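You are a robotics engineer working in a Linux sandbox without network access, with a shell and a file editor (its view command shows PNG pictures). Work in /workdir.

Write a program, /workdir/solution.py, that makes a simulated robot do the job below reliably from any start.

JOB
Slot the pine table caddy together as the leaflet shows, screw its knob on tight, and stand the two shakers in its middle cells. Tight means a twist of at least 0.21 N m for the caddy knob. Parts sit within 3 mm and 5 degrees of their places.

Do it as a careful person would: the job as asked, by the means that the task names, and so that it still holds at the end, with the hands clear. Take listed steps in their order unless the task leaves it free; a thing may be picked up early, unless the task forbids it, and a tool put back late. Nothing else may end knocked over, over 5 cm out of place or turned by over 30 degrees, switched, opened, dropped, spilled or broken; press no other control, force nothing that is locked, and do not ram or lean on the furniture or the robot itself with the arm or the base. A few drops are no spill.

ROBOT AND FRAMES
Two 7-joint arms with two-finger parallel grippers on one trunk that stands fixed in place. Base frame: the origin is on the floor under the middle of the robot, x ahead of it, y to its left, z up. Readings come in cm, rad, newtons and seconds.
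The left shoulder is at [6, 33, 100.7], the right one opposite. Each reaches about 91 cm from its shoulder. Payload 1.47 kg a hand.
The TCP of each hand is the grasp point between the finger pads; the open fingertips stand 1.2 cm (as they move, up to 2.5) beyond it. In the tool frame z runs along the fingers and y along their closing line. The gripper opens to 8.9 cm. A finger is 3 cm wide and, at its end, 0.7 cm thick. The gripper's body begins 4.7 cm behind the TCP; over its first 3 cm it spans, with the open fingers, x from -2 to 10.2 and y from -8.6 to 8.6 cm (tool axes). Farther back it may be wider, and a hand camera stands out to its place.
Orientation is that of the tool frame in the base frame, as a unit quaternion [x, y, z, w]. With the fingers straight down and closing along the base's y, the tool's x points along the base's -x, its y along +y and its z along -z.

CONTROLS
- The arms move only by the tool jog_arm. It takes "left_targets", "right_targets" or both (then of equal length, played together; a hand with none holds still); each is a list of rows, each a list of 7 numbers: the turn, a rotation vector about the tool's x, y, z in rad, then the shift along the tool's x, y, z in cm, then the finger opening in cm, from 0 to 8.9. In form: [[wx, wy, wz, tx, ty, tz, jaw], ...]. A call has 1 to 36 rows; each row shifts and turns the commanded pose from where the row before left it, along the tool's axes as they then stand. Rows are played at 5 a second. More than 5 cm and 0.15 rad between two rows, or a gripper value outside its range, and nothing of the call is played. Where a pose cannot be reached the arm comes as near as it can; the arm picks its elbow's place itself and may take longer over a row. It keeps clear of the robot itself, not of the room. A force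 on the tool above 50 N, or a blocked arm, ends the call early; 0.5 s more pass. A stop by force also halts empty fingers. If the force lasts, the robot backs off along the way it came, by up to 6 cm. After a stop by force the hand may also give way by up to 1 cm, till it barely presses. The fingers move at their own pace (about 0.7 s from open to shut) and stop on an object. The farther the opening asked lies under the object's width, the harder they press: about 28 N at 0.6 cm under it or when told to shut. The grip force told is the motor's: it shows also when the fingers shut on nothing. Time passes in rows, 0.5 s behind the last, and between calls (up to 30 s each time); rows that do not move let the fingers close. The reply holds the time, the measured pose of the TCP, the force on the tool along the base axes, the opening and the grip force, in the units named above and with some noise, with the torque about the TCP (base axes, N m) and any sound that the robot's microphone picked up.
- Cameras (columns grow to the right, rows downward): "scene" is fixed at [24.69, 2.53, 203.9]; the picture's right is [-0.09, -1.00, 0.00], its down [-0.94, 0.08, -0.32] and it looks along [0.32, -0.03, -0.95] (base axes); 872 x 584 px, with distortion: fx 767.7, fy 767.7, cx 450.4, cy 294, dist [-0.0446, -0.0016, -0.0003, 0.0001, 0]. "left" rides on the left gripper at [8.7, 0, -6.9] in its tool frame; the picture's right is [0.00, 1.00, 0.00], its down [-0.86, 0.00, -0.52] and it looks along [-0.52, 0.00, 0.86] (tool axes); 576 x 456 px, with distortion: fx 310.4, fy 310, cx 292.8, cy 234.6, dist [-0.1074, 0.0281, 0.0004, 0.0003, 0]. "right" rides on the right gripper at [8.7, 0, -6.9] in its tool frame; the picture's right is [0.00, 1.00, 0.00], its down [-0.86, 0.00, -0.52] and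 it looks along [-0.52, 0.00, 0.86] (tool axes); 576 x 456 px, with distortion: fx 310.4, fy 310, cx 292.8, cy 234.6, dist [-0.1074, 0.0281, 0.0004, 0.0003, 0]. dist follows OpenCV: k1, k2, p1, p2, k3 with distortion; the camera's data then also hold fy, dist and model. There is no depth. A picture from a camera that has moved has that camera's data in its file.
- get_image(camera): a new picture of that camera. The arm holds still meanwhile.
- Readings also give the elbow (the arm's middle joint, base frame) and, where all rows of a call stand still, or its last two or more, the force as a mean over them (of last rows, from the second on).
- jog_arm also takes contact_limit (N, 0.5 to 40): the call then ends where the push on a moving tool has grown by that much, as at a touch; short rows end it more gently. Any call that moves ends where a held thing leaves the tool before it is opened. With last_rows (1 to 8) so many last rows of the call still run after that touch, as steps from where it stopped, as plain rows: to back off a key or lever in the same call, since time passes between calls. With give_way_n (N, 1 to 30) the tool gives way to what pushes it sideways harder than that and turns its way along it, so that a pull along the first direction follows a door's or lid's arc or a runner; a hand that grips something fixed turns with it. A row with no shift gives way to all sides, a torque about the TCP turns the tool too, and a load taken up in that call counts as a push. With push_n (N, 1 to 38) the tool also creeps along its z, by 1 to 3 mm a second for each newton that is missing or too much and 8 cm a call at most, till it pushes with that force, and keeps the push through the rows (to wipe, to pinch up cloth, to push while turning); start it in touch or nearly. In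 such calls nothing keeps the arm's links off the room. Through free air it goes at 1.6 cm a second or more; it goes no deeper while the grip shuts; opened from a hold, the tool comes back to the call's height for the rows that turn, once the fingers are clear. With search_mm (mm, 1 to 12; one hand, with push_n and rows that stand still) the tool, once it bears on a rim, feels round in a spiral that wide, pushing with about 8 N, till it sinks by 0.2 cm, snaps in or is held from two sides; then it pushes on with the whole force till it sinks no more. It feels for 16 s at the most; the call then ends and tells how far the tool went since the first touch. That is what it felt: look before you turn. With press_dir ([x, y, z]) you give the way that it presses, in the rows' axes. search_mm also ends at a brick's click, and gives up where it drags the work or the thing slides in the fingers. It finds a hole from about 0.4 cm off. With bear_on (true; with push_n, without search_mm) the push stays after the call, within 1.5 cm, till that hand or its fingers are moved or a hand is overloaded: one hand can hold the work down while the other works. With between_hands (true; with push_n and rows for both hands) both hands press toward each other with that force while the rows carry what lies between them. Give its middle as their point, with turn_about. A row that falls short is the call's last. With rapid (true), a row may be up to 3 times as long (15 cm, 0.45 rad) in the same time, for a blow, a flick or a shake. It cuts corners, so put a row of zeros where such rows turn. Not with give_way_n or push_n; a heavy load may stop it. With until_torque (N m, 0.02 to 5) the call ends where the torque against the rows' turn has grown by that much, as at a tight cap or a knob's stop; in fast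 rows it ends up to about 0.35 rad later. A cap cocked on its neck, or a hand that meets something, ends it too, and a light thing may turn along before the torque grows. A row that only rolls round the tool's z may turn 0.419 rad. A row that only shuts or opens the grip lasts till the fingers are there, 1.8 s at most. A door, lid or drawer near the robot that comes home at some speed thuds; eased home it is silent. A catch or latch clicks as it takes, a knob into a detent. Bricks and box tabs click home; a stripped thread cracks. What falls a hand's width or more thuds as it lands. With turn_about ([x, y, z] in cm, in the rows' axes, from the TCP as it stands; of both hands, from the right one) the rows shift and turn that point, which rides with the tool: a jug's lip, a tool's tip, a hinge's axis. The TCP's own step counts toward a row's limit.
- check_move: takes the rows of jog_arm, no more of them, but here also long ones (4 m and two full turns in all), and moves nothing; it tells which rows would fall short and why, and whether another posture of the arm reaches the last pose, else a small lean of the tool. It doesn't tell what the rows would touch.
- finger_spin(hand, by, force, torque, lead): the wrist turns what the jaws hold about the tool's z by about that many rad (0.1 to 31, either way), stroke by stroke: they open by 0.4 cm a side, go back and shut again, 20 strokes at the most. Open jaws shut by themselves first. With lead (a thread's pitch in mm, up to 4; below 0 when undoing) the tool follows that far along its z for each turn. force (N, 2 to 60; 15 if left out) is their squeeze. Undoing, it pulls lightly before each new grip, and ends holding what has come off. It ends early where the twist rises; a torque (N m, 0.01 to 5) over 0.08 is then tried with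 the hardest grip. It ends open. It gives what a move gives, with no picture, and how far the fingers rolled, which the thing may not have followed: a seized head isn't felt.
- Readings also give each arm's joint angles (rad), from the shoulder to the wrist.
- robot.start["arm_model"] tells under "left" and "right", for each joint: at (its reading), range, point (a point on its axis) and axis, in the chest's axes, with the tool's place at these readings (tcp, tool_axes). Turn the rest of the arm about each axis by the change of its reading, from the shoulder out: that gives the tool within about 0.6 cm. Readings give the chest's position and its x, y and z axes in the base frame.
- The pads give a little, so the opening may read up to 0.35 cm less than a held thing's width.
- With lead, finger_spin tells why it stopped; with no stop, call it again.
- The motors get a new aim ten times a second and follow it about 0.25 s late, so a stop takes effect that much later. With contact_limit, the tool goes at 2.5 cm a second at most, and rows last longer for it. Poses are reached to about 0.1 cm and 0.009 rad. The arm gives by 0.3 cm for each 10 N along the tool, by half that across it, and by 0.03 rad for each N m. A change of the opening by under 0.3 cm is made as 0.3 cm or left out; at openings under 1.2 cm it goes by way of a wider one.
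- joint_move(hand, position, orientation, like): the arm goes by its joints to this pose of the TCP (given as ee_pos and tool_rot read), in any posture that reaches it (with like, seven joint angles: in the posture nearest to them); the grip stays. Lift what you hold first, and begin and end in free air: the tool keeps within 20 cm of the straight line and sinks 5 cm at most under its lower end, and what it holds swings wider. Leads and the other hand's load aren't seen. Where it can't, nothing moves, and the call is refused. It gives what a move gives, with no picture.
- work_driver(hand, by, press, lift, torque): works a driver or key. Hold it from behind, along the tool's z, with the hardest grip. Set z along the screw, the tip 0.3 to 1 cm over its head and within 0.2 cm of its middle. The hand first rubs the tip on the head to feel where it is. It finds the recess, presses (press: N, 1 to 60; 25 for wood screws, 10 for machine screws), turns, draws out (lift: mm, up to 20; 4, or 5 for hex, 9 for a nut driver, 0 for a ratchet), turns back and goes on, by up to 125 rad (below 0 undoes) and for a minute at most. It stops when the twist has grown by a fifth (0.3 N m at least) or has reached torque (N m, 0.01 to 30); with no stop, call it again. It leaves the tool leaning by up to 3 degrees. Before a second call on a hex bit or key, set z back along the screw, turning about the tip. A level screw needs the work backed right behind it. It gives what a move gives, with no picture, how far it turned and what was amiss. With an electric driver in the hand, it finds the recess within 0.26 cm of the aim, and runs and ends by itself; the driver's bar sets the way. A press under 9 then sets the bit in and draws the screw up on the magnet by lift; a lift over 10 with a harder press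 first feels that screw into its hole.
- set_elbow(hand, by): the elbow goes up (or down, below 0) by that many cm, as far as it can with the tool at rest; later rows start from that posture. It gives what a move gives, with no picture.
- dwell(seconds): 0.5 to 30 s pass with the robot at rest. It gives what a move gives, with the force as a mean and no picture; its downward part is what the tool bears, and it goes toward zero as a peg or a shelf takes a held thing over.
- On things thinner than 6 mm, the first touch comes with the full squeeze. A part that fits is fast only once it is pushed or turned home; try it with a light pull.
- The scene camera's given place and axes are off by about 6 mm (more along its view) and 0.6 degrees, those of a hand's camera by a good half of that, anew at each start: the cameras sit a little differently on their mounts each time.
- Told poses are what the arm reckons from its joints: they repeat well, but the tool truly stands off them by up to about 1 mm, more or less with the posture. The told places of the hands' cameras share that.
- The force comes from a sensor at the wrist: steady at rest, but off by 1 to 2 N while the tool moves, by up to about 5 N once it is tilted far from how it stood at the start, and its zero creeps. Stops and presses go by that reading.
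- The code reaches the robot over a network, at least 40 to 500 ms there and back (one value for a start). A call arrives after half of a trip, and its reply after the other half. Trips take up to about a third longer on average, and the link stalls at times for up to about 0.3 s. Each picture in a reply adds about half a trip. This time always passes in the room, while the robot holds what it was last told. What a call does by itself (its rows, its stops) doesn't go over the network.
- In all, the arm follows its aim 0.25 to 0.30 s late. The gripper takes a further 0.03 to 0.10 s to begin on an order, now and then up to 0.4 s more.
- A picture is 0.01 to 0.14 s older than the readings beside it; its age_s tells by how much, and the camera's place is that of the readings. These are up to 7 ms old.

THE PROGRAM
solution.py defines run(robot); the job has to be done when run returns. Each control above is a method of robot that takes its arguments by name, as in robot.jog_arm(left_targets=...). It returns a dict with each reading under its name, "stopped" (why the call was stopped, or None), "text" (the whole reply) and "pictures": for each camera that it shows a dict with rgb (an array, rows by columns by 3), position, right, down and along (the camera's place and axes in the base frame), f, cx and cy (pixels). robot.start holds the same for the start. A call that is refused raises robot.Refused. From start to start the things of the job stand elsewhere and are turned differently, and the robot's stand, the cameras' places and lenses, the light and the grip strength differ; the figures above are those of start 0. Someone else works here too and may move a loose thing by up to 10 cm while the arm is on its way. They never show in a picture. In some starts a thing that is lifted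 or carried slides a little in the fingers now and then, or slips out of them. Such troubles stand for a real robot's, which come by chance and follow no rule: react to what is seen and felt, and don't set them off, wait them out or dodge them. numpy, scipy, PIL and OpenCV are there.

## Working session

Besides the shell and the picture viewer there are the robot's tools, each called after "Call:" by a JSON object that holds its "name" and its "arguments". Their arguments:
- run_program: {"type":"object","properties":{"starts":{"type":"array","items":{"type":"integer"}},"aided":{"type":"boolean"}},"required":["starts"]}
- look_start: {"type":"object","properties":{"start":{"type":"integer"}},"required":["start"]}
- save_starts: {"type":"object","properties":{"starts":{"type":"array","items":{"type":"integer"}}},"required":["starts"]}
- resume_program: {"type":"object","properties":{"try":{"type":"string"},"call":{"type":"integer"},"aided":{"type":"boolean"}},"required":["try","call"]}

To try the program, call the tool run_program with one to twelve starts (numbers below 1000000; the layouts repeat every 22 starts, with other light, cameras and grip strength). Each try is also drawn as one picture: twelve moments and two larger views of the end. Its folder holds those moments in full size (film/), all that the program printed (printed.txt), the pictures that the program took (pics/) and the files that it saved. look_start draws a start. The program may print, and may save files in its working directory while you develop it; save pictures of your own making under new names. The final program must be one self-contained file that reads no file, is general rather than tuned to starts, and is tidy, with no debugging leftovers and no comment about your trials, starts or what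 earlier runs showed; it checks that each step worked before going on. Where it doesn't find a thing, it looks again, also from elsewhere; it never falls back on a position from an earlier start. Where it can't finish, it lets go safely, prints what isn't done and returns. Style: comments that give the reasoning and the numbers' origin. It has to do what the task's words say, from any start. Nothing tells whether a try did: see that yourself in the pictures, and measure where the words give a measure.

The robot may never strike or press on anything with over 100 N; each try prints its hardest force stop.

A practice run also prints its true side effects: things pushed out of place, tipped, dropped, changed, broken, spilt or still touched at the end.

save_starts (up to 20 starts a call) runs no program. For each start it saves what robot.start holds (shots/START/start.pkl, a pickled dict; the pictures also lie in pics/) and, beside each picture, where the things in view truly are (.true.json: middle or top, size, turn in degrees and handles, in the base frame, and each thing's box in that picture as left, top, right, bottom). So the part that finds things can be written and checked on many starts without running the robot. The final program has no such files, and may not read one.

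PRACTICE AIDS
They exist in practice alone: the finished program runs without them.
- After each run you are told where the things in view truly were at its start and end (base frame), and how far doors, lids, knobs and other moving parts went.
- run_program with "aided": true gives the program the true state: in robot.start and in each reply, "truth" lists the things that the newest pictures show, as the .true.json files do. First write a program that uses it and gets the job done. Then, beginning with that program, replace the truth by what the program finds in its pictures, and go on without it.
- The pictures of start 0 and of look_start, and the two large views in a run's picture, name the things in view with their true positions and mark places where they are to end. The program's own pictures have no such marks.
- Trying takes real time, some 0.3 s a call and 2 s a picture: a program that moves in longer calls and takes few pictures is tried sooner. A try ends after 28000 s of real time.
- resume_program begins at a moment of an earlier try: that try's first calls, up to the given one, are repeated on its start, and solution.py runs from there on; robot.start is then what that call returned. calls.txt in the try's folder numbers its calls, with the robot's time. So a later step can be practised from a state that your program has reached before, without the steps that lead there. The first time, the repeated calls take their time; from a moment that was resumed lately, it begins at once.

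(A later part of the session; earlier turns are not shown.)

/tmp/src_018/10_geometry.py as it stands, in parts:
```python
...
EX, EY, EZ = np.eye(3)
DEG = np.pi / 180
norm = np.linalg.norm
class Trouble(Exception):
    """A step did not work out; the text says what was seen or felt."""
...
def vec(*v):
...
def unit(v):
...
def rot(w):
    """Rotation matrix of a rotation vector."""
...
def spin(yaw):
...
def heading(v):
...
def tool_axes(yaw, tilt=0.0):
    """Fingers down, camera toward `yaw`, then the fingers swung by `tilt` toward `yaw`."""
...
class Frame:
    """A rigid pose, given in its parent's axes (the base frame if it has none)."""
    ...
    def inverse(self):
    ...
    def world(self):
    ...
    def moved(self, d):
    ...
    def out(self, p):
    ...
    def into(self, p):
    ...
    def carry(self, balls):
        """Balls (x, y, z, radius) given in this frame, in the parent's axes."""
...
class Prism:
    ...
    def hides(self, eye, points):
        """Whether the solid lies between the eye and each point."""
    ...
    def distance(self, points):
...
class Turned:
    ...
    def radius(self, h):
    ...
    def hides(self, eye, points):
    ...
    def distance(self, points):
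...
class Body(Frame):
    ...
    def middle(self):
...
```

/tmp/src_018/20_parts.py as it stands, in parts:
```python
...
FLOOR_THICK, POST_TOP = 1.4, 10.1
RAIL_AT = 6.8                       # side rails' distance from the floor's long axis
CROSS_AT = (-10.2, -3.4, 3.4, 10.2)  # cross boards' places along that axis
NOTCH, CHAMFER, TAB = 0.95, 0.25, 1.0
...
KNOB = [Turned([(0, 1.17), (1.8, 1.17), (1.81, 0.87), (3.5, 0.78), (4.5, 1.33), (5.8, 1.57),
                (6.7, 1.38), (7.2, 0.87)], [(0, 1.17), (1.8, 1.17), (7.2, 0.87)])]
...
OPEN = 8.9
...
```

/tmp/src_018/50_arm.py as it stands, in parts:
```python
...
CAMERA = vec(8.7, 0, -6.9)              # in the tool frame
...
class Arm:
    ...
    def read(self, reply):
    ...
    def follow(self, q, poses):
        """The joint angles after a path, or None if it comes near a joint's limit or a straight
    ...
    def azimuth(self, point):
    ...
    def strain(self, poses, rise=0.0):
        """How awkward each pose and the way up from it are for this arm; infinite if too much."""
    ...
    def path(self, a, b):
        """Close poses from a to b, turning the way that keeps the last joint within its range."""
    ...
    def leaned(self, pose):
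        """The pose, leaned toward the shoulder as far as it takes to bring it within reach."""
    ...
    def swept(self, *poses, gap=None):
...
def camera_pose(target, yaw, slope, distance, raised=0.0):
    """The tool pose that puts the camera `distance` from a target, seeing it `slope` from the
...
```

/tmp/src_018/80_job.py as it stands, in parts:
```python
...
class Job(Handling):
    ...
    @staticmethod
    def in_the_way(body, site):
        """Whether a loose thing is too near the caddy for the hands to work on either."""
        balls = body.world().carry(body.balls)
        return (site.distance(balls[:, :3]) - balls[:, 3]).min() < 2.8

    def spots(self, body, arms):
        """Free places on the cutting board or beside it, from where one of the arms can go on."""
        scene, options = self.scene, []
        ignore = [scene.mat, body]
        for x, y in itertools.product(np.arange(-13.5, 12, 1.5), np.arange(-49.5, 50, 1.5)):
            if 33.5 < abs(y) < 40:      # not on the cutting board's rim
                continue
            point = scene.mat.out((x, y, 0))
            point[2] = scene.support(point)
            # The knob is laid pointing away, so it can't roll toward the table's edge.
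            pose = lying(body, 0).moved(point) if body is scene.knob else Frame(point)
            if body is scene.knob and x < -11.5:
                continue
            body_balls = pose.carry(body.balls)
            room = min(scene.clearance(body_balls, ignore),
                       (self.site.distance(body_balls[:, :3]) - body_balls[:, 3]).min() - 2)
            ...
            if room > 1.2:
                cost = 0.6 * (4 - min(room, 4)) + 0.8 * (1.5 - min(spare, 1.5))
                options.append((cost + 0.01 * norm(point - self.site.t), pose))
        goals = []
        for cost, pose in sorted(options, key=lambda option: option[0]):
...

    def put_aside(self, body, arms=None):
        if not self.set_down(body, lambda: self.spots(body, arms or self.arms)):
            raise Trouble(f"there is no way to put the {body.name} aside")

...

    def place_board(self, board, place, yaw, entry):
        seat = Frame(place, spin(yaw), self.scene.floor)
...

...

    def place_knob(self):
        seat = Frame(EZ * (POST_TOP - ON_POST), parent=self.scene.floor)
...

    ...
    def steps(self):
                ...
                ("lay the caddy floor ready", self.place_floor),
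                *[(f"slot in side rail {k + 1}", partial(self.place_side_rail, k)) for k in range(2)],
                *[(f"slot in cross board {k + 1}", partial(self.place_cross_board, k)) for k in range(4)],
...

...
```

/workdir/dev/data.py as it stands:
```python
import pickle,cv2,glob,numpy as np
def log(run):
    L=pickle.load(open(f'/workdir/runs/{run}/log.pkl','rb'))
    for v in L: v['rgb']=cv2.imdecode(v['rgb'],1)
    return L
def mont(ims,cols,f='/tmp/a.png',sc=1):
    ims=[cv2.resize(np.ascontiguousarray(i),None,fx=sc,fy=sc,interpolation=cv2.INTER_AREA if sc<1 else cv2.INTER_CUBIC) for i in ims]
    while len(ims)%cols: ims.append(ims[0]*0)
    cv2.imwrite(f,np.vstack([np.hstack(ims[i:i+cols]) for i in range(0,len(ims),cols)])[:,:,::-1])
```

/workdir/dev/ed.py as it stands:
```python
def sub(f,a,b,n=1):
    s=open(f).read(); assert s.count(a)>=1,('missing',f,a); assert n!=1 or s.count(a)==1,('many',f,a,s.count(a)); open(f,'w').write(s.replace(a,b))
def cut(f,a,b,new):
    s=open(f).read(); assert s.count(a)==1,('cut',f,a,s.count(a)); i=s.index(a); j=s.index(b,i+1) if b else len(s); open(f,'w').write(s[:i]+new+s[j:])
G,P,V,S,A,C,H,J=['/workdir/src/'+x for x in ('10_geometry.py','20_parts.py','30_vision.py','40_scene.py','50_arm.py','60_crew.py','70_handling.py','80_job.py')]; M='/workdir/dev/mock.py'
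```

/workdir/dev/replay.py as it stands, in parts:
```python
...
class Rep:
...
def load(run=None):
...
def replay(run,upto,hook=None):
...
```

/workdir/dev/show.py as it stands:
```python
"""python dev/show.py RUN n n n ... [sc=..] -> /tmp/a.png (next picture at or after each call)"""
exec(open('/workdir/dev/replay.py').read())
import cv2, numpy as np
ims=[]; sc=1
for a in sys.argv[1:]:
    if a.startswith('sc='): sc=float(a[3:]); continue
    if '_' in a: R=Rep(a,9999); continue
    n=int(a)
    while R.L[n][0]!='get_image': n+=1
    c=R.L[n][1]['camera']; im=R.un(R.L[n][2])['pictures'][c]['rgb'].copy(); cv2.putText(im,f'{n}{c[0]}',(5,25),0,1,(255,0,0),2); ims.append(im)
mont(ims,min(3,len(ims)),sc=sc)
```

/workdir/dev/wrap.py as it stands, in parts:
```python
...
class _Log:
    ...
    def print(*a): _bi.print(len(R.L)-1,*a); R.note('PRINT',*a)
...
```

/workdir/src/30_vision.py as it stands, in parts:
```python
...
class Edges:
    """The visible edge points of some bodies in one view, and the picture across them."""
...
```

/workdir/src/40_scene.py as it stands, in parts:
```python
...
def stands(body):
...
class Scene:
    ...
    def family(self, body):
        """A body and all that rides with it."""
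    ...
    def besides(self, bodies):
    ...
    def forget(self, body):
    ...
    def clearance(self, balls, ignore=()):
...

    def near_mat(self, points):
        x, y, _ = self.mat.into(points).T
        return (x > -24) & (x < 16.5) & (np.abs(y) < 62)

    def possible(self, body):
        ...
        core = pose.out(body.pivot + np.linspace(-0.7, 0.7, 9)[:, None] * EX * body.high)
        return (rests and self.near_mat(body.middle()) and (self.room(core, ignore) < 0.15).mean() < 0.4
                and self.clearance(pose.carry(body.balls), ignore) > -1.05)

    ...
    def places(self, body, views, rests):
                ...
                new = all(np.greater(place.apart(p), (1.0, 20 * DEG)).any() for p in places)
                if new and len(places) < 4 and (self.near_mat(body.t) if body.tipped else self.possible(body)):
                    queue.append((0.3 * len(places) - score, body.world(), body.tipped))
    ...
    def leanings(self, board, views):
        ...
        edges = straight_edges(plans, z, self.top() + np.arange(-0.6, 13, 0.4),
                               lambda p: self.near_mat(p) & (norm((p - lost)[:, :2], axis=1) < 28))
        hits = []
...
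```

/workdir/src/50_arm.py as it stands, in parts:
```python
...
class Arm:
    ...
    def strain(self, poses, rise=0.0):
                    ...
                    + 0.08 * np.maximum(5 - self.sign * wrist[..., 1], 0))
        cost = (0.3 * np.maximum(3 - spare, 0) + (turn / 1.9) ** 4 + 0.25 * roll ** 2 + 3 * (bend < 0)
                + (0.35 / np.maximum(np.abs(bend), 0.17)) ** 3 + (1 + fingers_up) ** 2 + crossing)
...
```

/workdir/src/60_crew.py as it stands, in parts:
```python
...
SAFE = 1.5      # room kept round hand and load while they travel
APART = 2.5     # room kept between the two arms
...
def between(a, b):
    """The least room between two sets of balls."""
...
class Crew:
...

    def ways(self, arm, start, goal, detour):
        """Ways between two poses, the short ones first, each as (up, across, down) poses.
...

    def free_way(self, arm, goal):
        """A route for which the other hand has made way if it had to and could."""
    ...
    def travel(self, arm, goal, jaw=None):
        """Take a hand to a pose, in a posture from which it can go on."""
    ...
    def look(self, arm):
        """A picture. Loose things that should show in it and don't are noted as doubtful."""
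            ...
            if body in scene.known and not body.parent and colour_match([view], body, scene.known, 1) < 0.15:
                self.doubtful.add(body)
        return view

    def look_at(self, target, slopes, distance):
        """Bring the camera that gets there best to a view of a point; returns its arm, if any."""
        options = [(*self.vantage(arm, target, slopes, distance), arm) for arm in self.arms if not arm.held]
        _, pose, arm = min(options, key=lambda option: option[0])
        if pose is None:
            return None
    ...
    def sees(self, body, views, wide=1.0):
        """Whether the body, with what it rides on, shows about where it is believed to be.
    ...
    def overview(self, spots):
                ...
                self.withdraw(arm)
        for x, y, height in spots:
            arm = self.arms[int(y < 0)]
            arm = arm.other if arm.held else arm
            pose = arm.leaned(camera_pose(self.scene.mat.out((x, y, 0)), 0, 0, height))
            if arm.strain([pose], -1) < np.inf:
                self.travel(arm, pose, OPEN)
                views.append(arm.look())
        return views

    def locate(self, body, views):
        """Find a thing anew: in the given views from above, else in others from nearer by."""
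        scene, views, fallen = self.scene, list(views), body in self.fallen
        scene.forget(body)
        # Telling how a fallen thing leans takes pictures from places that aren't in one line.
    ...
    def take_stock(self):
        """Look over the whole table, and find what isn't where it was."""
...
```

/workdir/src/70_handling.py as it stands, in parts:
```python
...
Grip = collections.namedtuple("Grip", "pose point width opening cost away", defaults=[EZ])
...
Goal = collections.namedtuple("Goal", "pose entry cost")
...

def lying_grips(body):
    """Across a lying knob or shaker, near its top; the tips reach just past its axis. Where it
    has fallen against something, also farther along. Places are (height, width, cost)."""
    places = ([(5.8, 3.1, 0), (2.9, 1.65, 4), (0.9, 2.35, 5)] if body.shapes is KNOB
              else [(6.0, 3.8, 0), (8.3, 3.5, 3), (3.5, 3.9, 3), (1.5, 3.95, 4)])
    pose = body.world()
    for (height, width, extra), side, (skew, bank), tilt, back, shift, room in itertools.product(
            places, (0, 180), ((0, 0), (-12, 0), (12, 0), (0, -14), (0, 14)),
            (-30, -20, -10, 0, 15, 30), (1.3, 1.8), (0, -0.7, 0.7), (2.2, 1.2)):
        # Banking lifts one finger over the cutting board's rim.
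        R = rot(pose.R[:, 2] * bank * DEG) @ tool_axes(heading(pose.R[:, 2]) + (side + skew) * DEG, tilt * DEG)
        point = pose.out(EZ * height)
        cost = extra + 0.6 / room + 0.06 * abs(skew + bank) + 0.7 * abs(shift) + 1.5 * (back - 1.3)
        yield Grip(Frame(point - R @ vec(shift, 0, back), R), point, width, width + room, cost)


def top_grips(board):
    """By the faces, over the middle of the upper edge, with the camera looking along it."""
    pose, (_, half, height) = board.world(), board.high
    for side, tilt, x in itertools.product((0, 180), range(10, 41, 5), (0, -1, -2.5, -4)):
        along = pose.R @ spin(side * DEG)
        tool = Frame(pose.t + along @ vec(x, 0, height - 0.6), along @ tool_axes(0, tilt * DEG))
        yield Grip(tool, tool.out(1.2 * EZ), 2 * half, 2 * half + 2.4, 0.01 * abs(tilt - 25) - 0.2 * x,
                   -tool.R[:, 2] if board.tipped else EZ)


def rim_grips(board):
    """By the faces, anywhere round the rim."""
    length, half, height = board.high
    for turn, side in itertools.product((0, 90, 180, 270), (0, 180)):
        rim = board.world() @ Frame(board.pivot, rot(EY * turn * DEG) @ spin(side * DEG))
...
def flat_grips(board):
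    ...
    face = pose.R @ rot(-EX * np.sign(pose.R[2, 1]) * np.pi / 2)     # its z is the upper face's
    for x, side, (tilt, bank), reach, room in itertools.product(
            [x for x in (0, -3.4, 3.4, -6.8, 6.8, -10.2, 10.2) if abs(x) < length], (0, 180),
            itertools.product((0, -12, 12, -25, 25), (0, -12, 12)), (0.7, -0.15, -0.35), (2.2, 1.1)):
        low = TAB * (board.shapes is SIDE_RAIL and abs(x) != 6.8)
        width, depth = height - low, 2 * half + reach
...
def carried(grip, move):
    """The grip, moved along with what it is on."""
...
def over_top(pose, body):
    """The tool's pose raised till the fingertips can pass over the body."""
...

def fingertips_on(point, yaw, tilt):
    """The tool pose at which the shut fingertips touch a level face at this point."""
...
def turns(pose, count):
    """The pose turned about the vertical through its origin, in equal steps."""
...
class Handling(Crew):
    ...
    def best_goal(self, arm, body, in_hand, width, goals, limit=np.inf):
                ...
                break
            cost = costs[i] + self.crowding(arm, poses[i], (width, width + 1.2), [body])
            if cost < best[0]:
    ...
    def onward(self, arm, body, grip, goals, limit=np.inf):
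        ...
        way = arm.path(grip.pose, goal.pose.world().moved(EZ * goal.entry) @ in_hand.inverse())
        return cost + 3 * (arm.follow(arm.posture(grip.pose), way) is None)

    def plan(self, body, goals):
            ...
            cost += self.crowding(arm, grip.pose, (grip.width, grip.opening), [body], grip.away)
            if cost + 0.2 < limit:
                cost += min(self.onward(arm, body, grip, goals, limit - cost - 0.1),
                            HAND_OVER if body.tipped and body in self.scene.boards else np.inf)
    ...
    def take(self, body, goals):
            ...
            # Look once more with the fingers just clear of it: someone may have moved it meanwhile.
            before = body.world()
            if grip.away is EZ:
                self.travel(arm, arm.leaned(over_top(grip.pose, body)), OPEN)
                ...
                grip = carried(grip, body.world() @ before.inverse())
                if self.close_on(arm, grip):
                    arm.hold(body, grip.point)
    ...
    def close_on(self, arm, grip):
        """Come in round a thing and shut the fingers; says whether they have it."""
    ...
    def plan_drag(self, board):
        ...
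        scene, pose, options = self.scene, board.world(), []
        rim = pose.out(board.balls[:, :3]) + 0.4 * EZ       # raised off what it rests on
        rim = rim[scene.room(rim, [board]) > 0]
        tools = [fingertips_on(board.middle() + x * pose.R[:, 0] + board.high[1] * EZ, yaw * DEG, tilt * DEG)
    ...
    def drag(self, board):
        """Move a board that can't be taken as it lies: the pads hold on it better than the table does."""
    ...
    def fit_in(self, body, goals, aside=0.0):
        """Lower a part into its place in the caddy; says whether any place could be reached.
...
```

View /tmp/a.png

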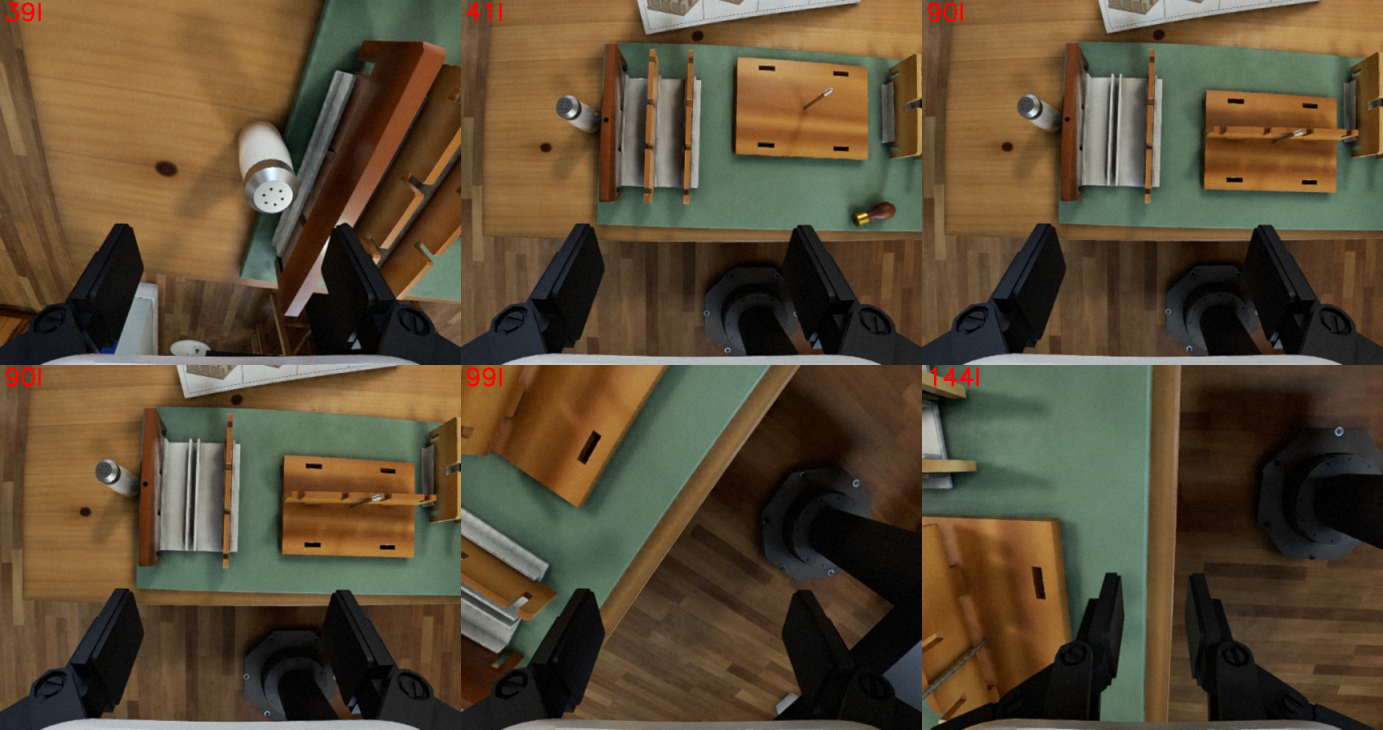

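```bash
cd /workdir; cat > /tmp/t9.py <<'E'
exec(open('/workdir/dev/replay.py').read()); load()
def things(r):
    x=r.get('truth') or []; return x if isinstance(x,list) else sum([v if isinstance(v,list) else v.get('things',[]) for v in x.values()],[])
for RUN,a,b,name in (('018_start57',76,91,'floor'),('018_start57',30,42,'salt'),('018_start55',50,80,'floor')):
    R=Rep(RUN,9999); print(RUN)
    for n in range(a,min(b,len(R.L))):
        if R.L[n][0]=='get_image': print('  ',n,R.L[n][2].get('time'),[(t['centre'],t['yaw']) for t in things(R.L[n][2]) if name in t['name']])
R=Rep('018_start57',9999); r=R.L[84][2]; p=Frame(r['left_ee_pos'],Rotation.from_quat(r['left_tool_rot']).as_matrix())
for i,row in enumerate(R.L[85][1]['left_targets']):
    p=p@Frame(row[3:6],rot(row[:3])); d=unit(p.R[:,0]*[1,1,0]); v=vec(60.8,8,0)-p.t*[1,1,0]
    print(i+1,p.t,'yaw %.0f'%(heading(d)/DEG),'post along %.1f across %.1f'%(v@d,np.cross(d,v)[2]),'under %.1f'%(p.t[2]-5))
print(R.L[85][2]['text'][:600])
E
python /tmp/t9.py; grep -n "place_floor\|place_board" runs/018_start55/trace.txt | tail -22 | cut -c1-170; cat /tmp/f1.txt /tmp/f2.txt
```

```text
018_start57
   78 None [([61.0, 8.0, 79.7], -91.0)]
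   80 None [([68.0, 8.3, 79.7], -91.0)]
   90 None [([67.3, 8.0, 79.7], -91.0)]
018_start57
   34 None [([70.7, 49.7, 80.2], -154.0)]
   39 None [([71.1, 47.3, 78.3], -153.0)]
   41 None [([71.1, 47.3, 78.3], -153.0)]
018_start55
   51 None [([61.9, 9.4, 81.7], 89.0)]
   56 None [([61.9, 9.3, 79.7], 90.0)]
   58 None [([68.5, 7.3, 79.7], 90.0)]
   67 None [([68.0, 7.2, 79.7], 90.0)]
   68 None [([68.0, 7.2, 79.7], 90.0)]
1 [68.94 35.41 83.8 ] yaw -2 post along -7.4 across -27.6 under 78.8
2 [68.94 35.41 86.06] yaw -2 post along -7.4 across -27.6 under 81.1
3 [68.94 35.41 87.19] yaw -2 post along -7.4 across -27.6 under 82.2
4 [68.94 35.41 87.75] yaw -2 post along -7.4 across -27.6 under 82.7
5 [68.9  34.57 87.75] yaw -4 post along -6.1 across -27.1 under 82.7
6 [68.83 32.88 87.75] yaw -10 post along -3.7 across -25.9 under 82.7
7 [68.76 31.19 87.75] yaw -15 post along -1.5 across -24.5 under 82.7
8 [68.69 29.5  87.75] yaw -21 post along 0.3 across -22.9 under 82.7
9 [68.62 27.81 87.75] yaw -26 post along 1.8 across -21.2 under 82.7
10 [68.55 26.12 87.75] yaw -32 post along 3.0 across -19.5 under 82.7
11 [68.48 24.43 87.75] yaw -37 post along 3.9 across -17.7 under 82.7
12 [68.4  22.74 87.75] yaw -43 post along 4.5 across -16.0 under 82.7
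13 [68.33 21.05 87.75] yaw -49 post along 4.8 across -14.3 under 82.7
14 [68.26 19.36 87.75] yaw -54 post along 4.8 across -12.7 under 82.7
15 [68.19 17.67 87.75] yaw -60 post along 4.6 across -11.3 under 82.7
16 [68.12 15.98 87.75] yaw -65 post along 4.2 across -10.0 under 82.7
17 [68.05 14.29 87.75] yaw -71 post along 3.5 across -8.9 under 82.7
18 [67.98 12.6  87.75] yaw -76 post along 2.7 across -8.1 under 82.7
19 [67.9  10.91 87.75] yaw -82 post along 1.8 across -7.5 under 82.7
20 [67.83  9.22 87.75] yaw -87 post along 0.9 across -7.1 under 82.7
21 [67.8   8.37 87.75] yaw -90 post along 0.4 across -7.0 under 82.7
22 [67.78  7.95 87.75] yaw -91 post along 0.1 across -7.0 under 82.7
23 [67.78  7.95 87.75] yaw -91 post along 0.1 across -7.0 under 82.7
time: 193.4
left_ee_pos: [67.98, 7.91, 87.73]
left_tool_rot: [-0.697, 0.711, -0.062, -0.065]
left_wrist_force: [0.1, 0.3, 0.0]
left_torque: [-0.05, 0.01, 0.01]
left_finger_gap: 0.0
left_gripper_force: 22.8
left_joint angles: [0.059, 0.773, 0.414, 1.269, -0.129, 1.089, -1.178]
left_elbow: [29.7, 29.5, 118.31]
right_ee_pos: [49.92, -49.02, 100.71]
right_tool_rot: [0.976, -0.174, 0.129, 0.024]
right_wrist_force: [-0.1, 0.0, 0.1]
right_torque: [0.01, 0.0, -0.01]
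right_finger_gap: 8.89
right_gripper_force: 0.1
right_joint angles: [-0.342, -0.22, -0.007, 2.239, -0.003, 0.859, 0.005]
right_elbow: [4.
50:47 t107 jog l _attempt>place_floor>set_down>take>close_on>set_jaw>_play2  p 68.18 11.53 82.15 g 0.56 F 0.10 0.30 -0.20 Tz 0.01 q 0.13 0.72 0.29 1.51 -0.40 0.82 0.85 
51:48 t108 jog l _attempt>place_floor>set_down>take>go>move>_play2  p 68.16 11.60 84.68 g 0.56 F 0.00 0.20 -3.30 Tz 0.01 q 0.13 0.68 0.30 1.50 -0.38 0.87 0.84 
52:49 t114 jog l _attempt>place_floor>set_down>travel>go>move>_play2  p 61.85 9.58 92.21 g 0.56 F 0.00 0.50 -3.60 Tz 0.01 q -0.26 0.52 0.75 1.66 -0.26 0.98 -0.72 
53:50 t116 jog l _attempt>place_floor>set_down>travel>go>move>_play2  p 61.76 9.58 84.05 g 0.56 F 0.20 0.40 -3.70 Tz 0.01 q -0.21 0.63 0.67 1.74 -0.33 0.80 -0.69 
54:51 t116 pic l _attempt>place_floor>set_down>look>look
55:52 t117 jog l _attempt>place_floor>set_down>go>move>_play2  p 61.83 9.40 83.79 g 0.56 F 0.10 0.40 -3.80 Tz 0.01 q -0.20 0.63 0.66 1.75 -0.34 0.79 -0.66 
56:53 t119 jog l _attempt>place_floor>set_down>feel>move>_play2 {'contact_limit': 4} p 61.75 9.44 82.17 g 0.56 F 0.10 0.40 -2.80 Tz 0.01 q -0.20 0.66 0.66 1.76 -0.38 0.76
57:54 t122 jog l _attempt>place_floor>set_down>release>move>_play2  p 61.72 9.40 89.71 g 3.0 F 0.00 0.40 -0.70 Tz 0.01 q -0.23 0.55 0.72 1.70 -0.30 0.92 -0.66 
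58:55 t123 jog l _attempt>place_floor>set_down>release>set_jaw>_play2  p 61.72 9.40 89.70 g 8.88 F -0.10 0.30 -0.70 Tz 0.01 q -0.23 0.55 0.72 1.70 -0.30 0.92 -0.66 
59:56 t123 pic l _attempt>place_floor>set_down>look>look
61:57 t127 jog l _attempt>place_side_rail>place_board>fit_in>take>travel>go>move>_play2  p 69.13 32.40 85.24 g 8.88 F -0.10 0.30 -0.40 Tz 0.01 q -0.25 0.57 0.31 1.68 -0.2
62:58 t127 pic l _attempt>place_side_rail>place_board>fit_in>take>look>look
63:59 t129 jog l _attempt>place_side_rail>place_board>fit_in>take>close_on>go>move>_play2  p 69.18 32.36 85.26 g 3.17 F 0.10 0.20 -0.60 Tz 0.01 q -0.26 0.56 0.31 1.68 -0.
64:60 t132 jog l _attempt>place_side_rail>place_board>fit_in>take>close_on>move>_play2 {'contact_limit': 6} p 69.20 32.29 80.28 g 3.17 F 0.10 0.40 -0.60 Tz 0.0 q -0.25 0.
65:61 t133 jog l _attempt>place_side_rail>place_board>fit_in>take>close_on>set_jaw>_play2  p 69.20 32.28 80.29 g 0.79 F 0.10 0.20 -0.60 Tz 0.0 q -0.25 0.65 0.30 1.71 -0.3
66:62 t135 jog l _attempt>place_side_rail>place_board>fit_in>take>go>move>_play2  p 69.15 32.30 82.77 g 0.79 F 0.00 0.30 -1.00 Tz 0.0 q -0.26 0.60 0.32 1.70 -0.28 0.70 0.
67:63 t140 jog l _attempt>place_side_rail>place_board>fit_in>travel>go>move>_play2  p 68.58 9.38 87.99 g 0.79 F 0.50 0.50 -0.90 Tz 0.02 q -0.14 0.85 0.71 1.26 -0.39 1.12 
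68:64 t142 jog l _attempt>place_side_rail>place_board>fit_in>travel>go>move>_play2  p 68.59 9.36 83.43 g 0.79 F -0.10 0.50 -0.80 Tz 0.02 q -0.13 0.91 0.68 1.29 -0.41 1.05
69:65 t145 joi r _attempt>place_side_rail>place_board>fit_in>post_watcher>travel>swing_over>swing_to  p 56.75 1.35 94.34 g 8.88 F -0.80 0.00 0.30 Tz 0.0 q 0.59 0.41 0.01 
70:66 t146 jog r _attempt>place_side_rail>place_board>fit_in>post_watcher>travel>go>move>_play2  p 56.63 1.38 84.32 g 8.88 F -0.50 0.40 0.00 Tz -0.03 q 0.58 0.73 0.02 2.2
71:67 t146 pic l _attempt>place_side_rail>place_board>fit_in>line_up>sight_caddy>look>look
72:68 t146 pic r _attempt>place_side_rail>place_board>fit_in>line_up>sight_caddy>look>look
018_start47:378 shaker lost [62. 16. 93.] rank 0.64 at [70.86 16.77 77.96] lean 112 true ([70.9, 16.7, 77.8], 111) cpu 30
018_start51:161 cross board lost [63.  0. 89.] rank 0.65 at [63.79 -1.92 77.64] lean 1 true ([63.7, -1.9, 77.7], 0) cpu 2
018_start51:255 knob lost [63. -2. 91.] rank 0.64 at [68.53 -7.2  76.08] lean 85 true ([68.4, -7.2, 76.1], 86) cpu 3
```

```bash
cd /workdir; cp -r src /tmp/src_019a; python - <<'E'
exec(open('dev/ed.py').read())
# ---- routes
cut(C,"    def ways(self, arm, start, goal, detour):","    def free_way",'''    def skim(self, arm, start, goal):
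        """Poses from over the start to over the goal that keep a load as low as the things under
        it allow, so that it can't fall far; None if no height will do."""
        scene, low = self.scene, min(start.t[2], goal.t[2])
        first, last = (pose.moved(EZ * (low - pose.t[2])) for pose in (start, goal))
        poses, lifts = [first, *arm.path(first, last)], [0]
        for pose in poses:
            lifts.append(max(lifts[-1] - 3, 0))
            while scene.clearance(arm.swept(arm.leaned(pose.moved(lifts[-1] * EZ))), scene.family(arm.held)) < SAFE:
                lifts[-1] += 1
                if lifts[-1] > 30:
                    return None
        lifts = np.array(lifts[1:], float)
        lifts[[0, -1]] = np.maximum(lifts[[0, -1]], (start.t[2] - low, goal.t[2] - low))
        # One hump with sloping sides, a step wider than needed since the arm cuts corners.
        lifts = np.minimum(np.maximum.accumulate(lifts), np.maximum.accumulate(lifts[::-1])[::-1])
        steps = np.abs(np.arange(len(lifts)) - np.arange(len(lifts))[:, None])
        lifts = (lifts - 2.2 * np.maximum(steps - 1, 0)).max(1)
        return [arm.leaned(pose.moved(lift * EZ)) for pose, lift in zip(poses, lifts)]

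    def ways(self, arm, start, goal, detour):
        """Ways between two poses, the better ones first, each as its legs (up, across, down).
        A detour draws the hand back toward its shoulder at one end or both."""
        def legs(*poses):
            return [[arm.leaned(a), *arm.path(a, b)] for a, b in zip(poses, poses[1:])
                    if np.any(np.greater(a.apart(b), (0.05, 0.3 * DEG)))]

        across = arm.held and self.skim(arm, start, goal)
        if across:
            yield legs(start, across[0]), [across], legs(across[-1], goal)
        yield [], [[start, *arm.path(start, goal)]], []
        inward = spin(arm.azimuth(goal.t)) @ -EX
        for back, on in [(0, 0)] + [(0, 12), (12, 0), (12, 12), (20, 20)] * detour:
            for rise in np.arange(0, 26, 1.5):
                height = max(start.t[2], goal.t[2]) + rise
                a, b = (p.moved(EZ * (height - p.t[2])) for p in (start, goal))
                across = [a, a.moved(back * inward), b.moved(on * inward)] + [goal.moved(on * inward), goal] * bool(on)
                yield legs(start, a), legs(*across) or [[b]], legs(b, goal) * (not on)

    def route(self, arm, goal, detour=False):
        """The first way to a pose that keeps clear of things and of the other arm, as
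        (legs up and across, leg down); None if there is none."""
        start = arm.tool.world()
        ignore = self.scene.family(arm.held) if arm.held else []
        other = arm.other.swept()
        apart = min(APART, between(arm.swept(start), other) - 0.2)
        crossings = 0
        for up, across, down in self.ways(arm, start, goal, detour):
            if self.scene.clearance(arm.swept(*sum(across, [])), ignore) >= SAFE - 0.1:
                if between(arm.swept(*sum(up + across + down, [])[::-2]), other) > apart:
                    return up + across, down
                crossings += 1
                if crossings > 2 and not detour:
                    break
        return None

''')
sub(A,"cost = (0.3 * np.maximum(3 - spare, 0) + (turn","cost = (0.025 * np.maximum(7 - spare, 0) ** 2 + (turn")
# ---- doubts
sub(C,'''                self.doubtful.add(body)
        return view
''','''                self.doubtful.add(body)
        # The floor is loose till it carries a part; its slots tell whether it is still in place.
        floor = scene.floor
        if floor in scene.known and not floor.parent and not scene.family(floor)[1:]:
            if len(Edges(view, [floor], scene.known, 1).uv) > 70 and not self.sees(floor, [view], 0.7):
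                self.doubtful.add(floor)
        return view
''')
sub(C,"""        for x, y, height in spots:
            arm = self.arms[int(y < 0)]
            arm = arm.other if arm.held else arm
            pose = arm.leaned(camera_pose(self.scene.mat.out((x, y, 0)), 0, 0, height))
            if arm.strain([pose], -1) < np.inf:
                self.travel(arm, pose, OPEN)
                views.append(arm.look())
""","""        for x, y, height in spots:
            nearer = self.arms[int(y < 0)]
            # A free hand that can't get past a loaded one leaves the picture to that.
            for arm in sorted((nearer, nearer.other), key=lambda a: bool(a.held)):
                pose = arm.leaned(camera_pose(self.scene.mat.out((x, y, 0)), 0, 0, height))
                with contextlib.suppress(NoWay):
                    if not arm.held and arm.strain([pose], -1) < np.inf:
                        self.travel(arm, pose, OPEN)
                    elif not arm.held:
                        continue
                    views.append(arm.look())
                    break
""")
# ---- grips
cut(H,"def lying_grips(body):","def rim_grips",'''def lying_grips(body):
    """Across a lying knob or shaker, near its top; the tips reach just past its axis. Where it
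    has fallen against something, also farther along. Places are (height, cost)."""
    places = ([(5.8, 0), (2.9, 4), (0.9, 5)] if body.shapes is KNOB else [(6.0, 0), (8.3, 3), (3.5, 3), (1.5, 4)])
    pose = body.world()
    # Banking lifts one finger over the cutting board's rim; a steep thing allows any bank.
    banks = (-14, 14) + (-60, -40, 40, 60, 90) * int(abs(pose.R[2, 2]) > 0.6)
    for (height, extra), side, (skew, bank), tilt, back, shift, room in itertools.product(
            places, (0, 180), [(0, 0), (-12, 0), (12, 0), *((0, bank) for bank in banks)],
            (-30, -20, -10, 0, 15, 30), (1.3, 1.8), (0, -0.7, 0.7), (2.2, 1.2)):
        R = rot(pose.R[:, 2] * bank * DEG) @ tool_axes(heading(pose.R[:, 2]) + (side + skew) * DEG, tilt * DEG)
        point = pose.out(EZ * height)
        width = 2 * body.shapes[0].radius(height + vec(-1.3, 0, 1.3)).max()    # over a finger's breadth
        cost = extra + 0.6 / room + 0.06 * min(abs(skew + bank), 14) + 0.7 * abs(shift) + 1.5 * (back - 1.3)
        yield Grip(Frame(point - R @ vec(shift, 0, back), R), point, width, width + room, cost)


def top_grips(board):
    """By the faces, over the middle of the upper edge, with the camera looking along it.
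    A shallow grip is for a board that another has fallen against."""
    pose, (_, half, height) = board.world(), board.high
    for side, tilt, x, depth in itertools.product((0, 180), range(10, 41, 5), (0, -1, -2.5, -4), (0.6, -1.1)):
        along = pose.R @ spin(side * DEG)
        tool = Frame(pose.t + along @ vec(x, 0, height - depth), along @ tool_axes(0, tilt * DEG))
        cost = 0.01 * abs(tilt - 25) - 0.2 * x + 4 * (depth < 0)
        yield Grip(tool, tool.out((1.5 - depth / 2) * EZ), 2 * half, 2 * half + 2.4, cost,
                   -tool.R[:, 2] if board.tipped else EZ)


''')
sub(H,"""    for x, side, (tilt, bank), reach, room in itertools.product(
            [x for x in (0, -3.4, 3.4, -6.8, 6.8, -10.2, 10.2) if abs(x) < length], (0, 180),
            itertools.product((0, -12, 12, -25, 25), (0, -12, 12)), (0.7, -0.15, -0.35), (2.2, 1.1)):
""","""    places = [0] + [s * x for x in (3.4, 6.8, 10.2, length - 0.5) for s in (-1, 1) if x < length]
    for x, side, tilt, bank, reach, room in itertools.product(
            places, (0, 180), (0, -12, 12, -25, 25), (0, -12, 12, -24, 24), (0.7, -0.15, -0.35), (2.2, 1.1)):
""")
sub(H,'''def fingertips_on(point''','''def before(grip, body):
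    """Where the hand stands before it comes in for a grip."""
    return over_top(grip.pose, body) if grip.away is EZ else grip.pose.moved(5.5 * grip.away)


def fingertips_on(point''')
sub(H,"(width, width + 1.2), [body])","(width, width + 1.2), self.scene.family(body))")
sub(H,"return cost + 3 * (arm.follow(","return cost + 4 * (arm.follow(")
sub(H,"""            if cost + 0.2 < limit:
                cost += min(""","""            if cost < limit and body.parent is None:    # it has to show when the hand is over it
                eye, points = before(grip, body).out(CAMERA), body.world().out(body.balls[::2, :3])
                cost += 5 * np.any([b.hides(eye, points) for b in self.scene.besides([body])], 0).mean() ** 2
            if cost + 0.2 < limit:
                cost += min(""")
cut(H,"            before = body.world()\n            if grip.away is EZ:","                if self.close_on(arm, grip):",'''            believed = body.world()
            self.travel(arm, arm.leaned(before(grip, body)), OPEN if grip.away is EZ else grip.opening)
            view = self.look(arm)
            if self.scene.floor in self.doubtful:
                raise Trouble("the caddy floor has been moved")
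            if not self.sees(body, [view], 0.5 if body.tipped else 1.0):
                self.shunned.append(grip.pose)
                if body.parent is None:
                    self.scene.forget(body)
                self.take_stock()
                continue
            self.doubtful.discard(body)
            if not self.doubtful and np.all(np.less(body.world().apart(believed), (0.8, 8 * DEG))):
                grip = carried(grip, body.world() @ believed.inverse())
''')
sub(H,'''        rim = pose.out(board.balls[:, :3]) + 0.4 * EZ       # raised off what it rests on
''','''        if min(rack.distance(pose.out(board.balls[:, :3])).min() for rack in (scene.long_rack, scene.short_rack)) < 0.3:
            raise Trouble(f"the {board.name} is out of reach, and its rack would slide along with it")
        rim = pose.out(board.balls[:, :3]) + 0.4 * EZ       # raised off what it rests on
''')
sub(S,"""    def near_mat(self, points):
        x, y, _ = self.mat.into(points).T
        return (x > -24) & (x < 16.5) & (np.abs(y) < 62)
""","""    def near_mat(self, points, body):
        \"\"\"Whether the body could have come to lie there. The table's front edge, which looks like
        a board, is 3 to 5 cm before the cutting board's.\"\"\"
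        x, y, _ = self.mat.into(points).T
        return (x > (-16 if body in self.boards else -22)) & (x < 16.5) & (np.abs(y) < 62)
""")
sub(S,"self.near_mat(body.middle()) and","self.near_mat(body.middle(), body) and")
sub(S,"self.near_mat(body.t) if","self.near_mat(body.middle(), body) if")
sub(S,"self.near_mat(p) &","self.near_mat(p, board) &")
# ---- job
sub(J,"""                cost = 0.6 * (4 - min(room, 4)) + 0.8 * (1.5 - min(spare, 1.5))
""","""                # Near the table's edges, what slipped or toppled could roll off.
                edge = (0.3 * max(-10 - x, 0) + 0.1 * max(abs(y) - 33, 0)) * (1 + 2 * (body is scene.knob))
                cost = 0.6 * (4 - min(room, 4)) + 0.8 * (1.5 - min(spare, 1.5)) + edge
""")
sub(J,'''    def put_aside(self, body, arms=None):
''','''    def free_up(self, body):
        """Move away a standing shaker that a lying thing has come to rest against."""
        balls = body.world().carry(body.balls)
        for shaker in self.scene.shakers * (body.parent is None and (body.tipped or not stands(body))):
            if not shaker.parent and stands(shaker) and (shaker.distance(balls[:, :3]) - balls[:, 3]).min() < 1.2:
                if shaker is not body:
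                    self.put_aside(shaker)
                    self.doubtful.add(body)

    def put_aside(self, body, arms=None):
        self.free_up(body)
''')
cut(J,"    def place_board(self, board, place","    def place_knob",'''    def place_board(self, boards, places, yaw, entry):
        """Slot one of some like boards in at one of the free places, at the first if it can be."""
        scene = self.scene
        if not any(arm.held for arm in self.arms):
            self.keep_floor()
        used = [b for b in boards if b.parent is scene.floor]
        places = [p for p in places if all(norm(b.t - p) > 3 for b in used)]
        goals = [Goal(seat, entry, 5 * k) for k, place in enumerate(places[:2])
                 for seat in turns(Frame(place, spin(yaw), scene.floor), 2)]
        # One in a hand comes first, then one that has fallen, then the one nearest in its rack.
        boards = sorted((b for b in boards if b not in used), key=lambda b: (bool(b.home), b.parent is None))
        for _ in range(3):
            for board in boards:
                self.free_up(board)
                if self.fit_in(board, goals):
                    # Another may have leaned on this one.
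                    return self.doubtful.update(b for b in boards if b.parent is None)
                if board.tipped and self.in_the_way(board, self.site, 0.5):
                    break
            if boards[0].tipped:
                self.drag(boards[0])
        raise Trouble(f"the {boards[0].name} is out of reach")

    def place_side_rail(self):
        """The far one first; the tabs go 1 cm into the floor."""
        self.place_board(self.scene.side_rails, [(0, y, FLOOR_THICK - TAB) for y in (-RAIL_AT, RAIL_AT)], 0, TAB)

    def place_cross_board(self, k):
        """It meets the side rails 4.6 cm above the floor."""
        self.place_board(self.scene.cross_boards, [(-CROSS_AT[k], 0, FLOOR_THICK)], np.pi / 2, 4.6)

    def place_middle_rail(self):
        self.place_board([self.scene.middle_rail], [(0, 0, FLOOR_THICK)], 0, POST_TOP - FLOOR_THICK)

    def bring(self, body, goals, arms, **options):
        """Fit a loose thing in; if no arm can do that in one go, by way of a place between."""
        for _ in range(3):
            self.free_up(body)
            if self.fit_in(body, goals, **options):
                return
            self.put_aside(body, arms)
        raise Trouble(f"the {body.name} is out of reach")

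''')
sub(J,"def in_the_way(body, site):","def in_the_way(body, site, room=2.8):")
sub(J,".min() < 2.8",".min() < room")
sub(J,'''*[(f"slot in side rail {k + 1}", partial(self.place_side_rail, k)) for k in range(2)]''','''*[(f"slot in side rail {k + 1}", self.place_side_rail) for k in range(2)]''')
E
cat /tmp/f1.txt /tmp/f2.txt
```

```text
018_start47:378 shaker lost [62. 16. 93.] rank 0.64 at [70.86 16.77 77.96] lean 112 true ([70.9, 16.7, 77.8], 111) cpu 30
018_start52:141 cross board lost [ 74. -21.  90.] rank 0.70 at [ 73.86 -19.95  77.29] lean 90 true ([73.9, -20.0, 77.2], 90) cpu 8
018_start62:206 knob lost [ 62. -27.  98.] rank 0.72 at [ 57.71 -25.08  76.35] lean 87 true ([57.8, -25.1, 76.1], 86) cpu 5
018_start62:357 knob lost [63.  8. 89.] rank 0.27 at [58.59 15.44 81.69] lean 150 true ([59.0, 16.5, 79.7], 180) cpu 30
018_start44:66 side rail lost [70. 26. 86.] rank 0.47 at [70.06 27.06 76.61] lean 57 true ([70.2, 27.0, 77.0], 56) cpu 20
018_start45:96 cross board lost [69.  1. 90.] rank 0.68 at [73.96 -4.15 80.31] lean 20 true ([73.9, -4.1, 80.4], 20) cpu 20
018_start47:192 middle rail lost [65. 16. 91.] rank 0.71 at [67.72 21.3  77.55] lean 90 true ([67.8, 21.3, 77.5], 90) cpu 12
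018_start47:247 knob lost [59. -8. 90.] rank 0.67 at [ 58.7  -11.    78.45] lean 0 true ([58.7, -11.0, 78.3], 0) cpu 4
018_start48:160 cross board lost [61.  4. 86.] rank 0.71 at [62.57  0.98 82.23] lean 25 true ([62.5, 0.9, 82.1], 25) cpu 18
018_start50:87 side rail lost [62. 20. 90.] rank 0.77 at [59.61 20.38 77.77] lean 101 true ([59.5, 20.4, 77.8], 101) cpu 13
018_start51:161 cross board lost [63.  0. 89.] rank 0.65 at [63.79 -1.92 77.64] lean 1 true ([63.7, -1.9, 77.7], 0) cpu 2
018_start51:255 knob lost [63. -2. 91.] rank 0.64 at [68.53 -7.2  76.08] lean 85 true ([68.4, -7.2, 76.1], 86) cpu 3
018_start51:387 shaker lost [ 57. -14.  82.] rank 0.50 at [ 56.76 -14.51  79.5 ] lean 0 true ([56.7, -14.5, 79.5], 0) cpu 34
018_start57:86 side rail lost [68.  8. 86.] rank 0.00 at [67.96  7.92 85.55] lean 0 true ([68.1, 8.3, 78.9], 0) cpu 21
018_start57:305 cross board lost [67.  4. 86.] rank 0.75 at [68.82  2.37 81.11] lean 91 true ([68.8, 2.4, 81.1], 90) cpu 9
018_start57:543 shaker lost [71. 47. 90.] rank 0.78 at [76.39 52.48 75.39] lean 92 true ([76.3, 52.5, 75.4], 92) cpu 4
Traceback (most recent call last):
  File "/workdir/dev/finds.py", line 7, in <module>
    b=[x for x in bodies_of(s) if x not in s.known][0]; s.missed[b]=[b.middle()]; m0=b.middle()
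      ~~~~~~~~~~~~~~~~~~~~~~~~~~~~~~~~~~~~~~~~~~~~~^^^
IndexError: list index out of range
```

```bash
cd /workdir; diff -rq src /tmp/src_019a; grep -n "keep_floor\|def skim\|def free_up\|def before" src/*.py; pgrep -af "dev/" | head; cat /tmp/f1.txt /tmp/f2.txt | wc -l; sed -n '/def overview/,/def locate/p' src/60_crew.py; sed -n '/def place_floor/,/def place_board/p' src/80_job.py
```

```text
Files src/40_scene.py and /tmp/src_019a/40_scene.py differ
Files src/50_arm.py and /tmp/src_019a/50_arm.py differ
Files src/60_crew.py and /tmp/src_019a/60_crew.py differ
Files src/70_handling.py and /tmp/src_019a/70_handling.py differ
Files src/80_job.py and /tmp/src_019a/80_job.py differ
src/60_crew.py:36:    def skim(self, arm, start, goal):
src/70_handling.py:116:def before(grip, body):
src/80_job.py:74:    def free_up(self, body):
src/80_job.py:118:            self.keep_floor()
445 bash /dev/fd/3
8663 bash /dev/fd/3
8664 bash /dev/fd/3
21
    def overview(self, spots):
        """Pictures straight down; each spot is the camera's place in the cutting board's axes."""
        views, self.worker = [], None
        for arm in self.arms:
            if arm.held and spots:
                self.withdraw(arm)
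        for x, y, height in spots:
            nearer = self.arms[int(y < 0)]
            # A free hand that can't get past a loaded one leaves the picture to that.
            for arm in sorted((nearer, nearer.other), key=lambda a: bool(a.held)):
                pose = arm.leaned(camera_pose(self.scene.mat.out((x, y, 0)), 0, 0, height))
                with contextlib.suppress(NoWay):
                    if not arm.held and arm.strain([pose], -1) < np.inf:
                        self.travel(arm, pose, OPEN)
                    elif not arm.held:
                        continue
                    views.append(arm.look())
                    break
        return views

    def locate(self, body, views):
    def place_floor(self):
        scene = self.scene
        self.choose_site()
        for _ in range(6):
            crowd = [b for b in (*scene.shakers, scene.knob) if self.in_the_way(b, self.site)]
            shift, _ = scene.floor.apart(self.site)
            askew = abs(wrap(heading(scene.floor.R[:, 0]) - heading(self.site.R[:, 0]), np.pi))
            if crowd:
                self.put_aside(crowd[0], None if crowd[0] is scene.knob else self.cell_arms())
            elif shift < 0.8 and askew < 4 * DEG:
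                # The floor is the same turned by half; its axes are taken as those of the site.
                if scene.floor.R[:, 0] @ self.site.R[:, 0] < 0:
                    scene.floor.put(scene.floor @ Frame(R=spin(np.pi)))
                self.site.put(scene.floor.world(), scene.floor)
                return
            elif not self.set_down(scene.floor, lambda: [Goal(p, 1, 0) for p in turns(self.site, 2)]):
                raise Trouble("the caddy floor is out of reach")
        raise Trouble("the caddy floor doesn't stay in its place")

    # -- the leaflet's steps; seats are in the floor's axes (x to the left, y toward the robot)

    def place_board(self, boards, places, yaw, entry):
```

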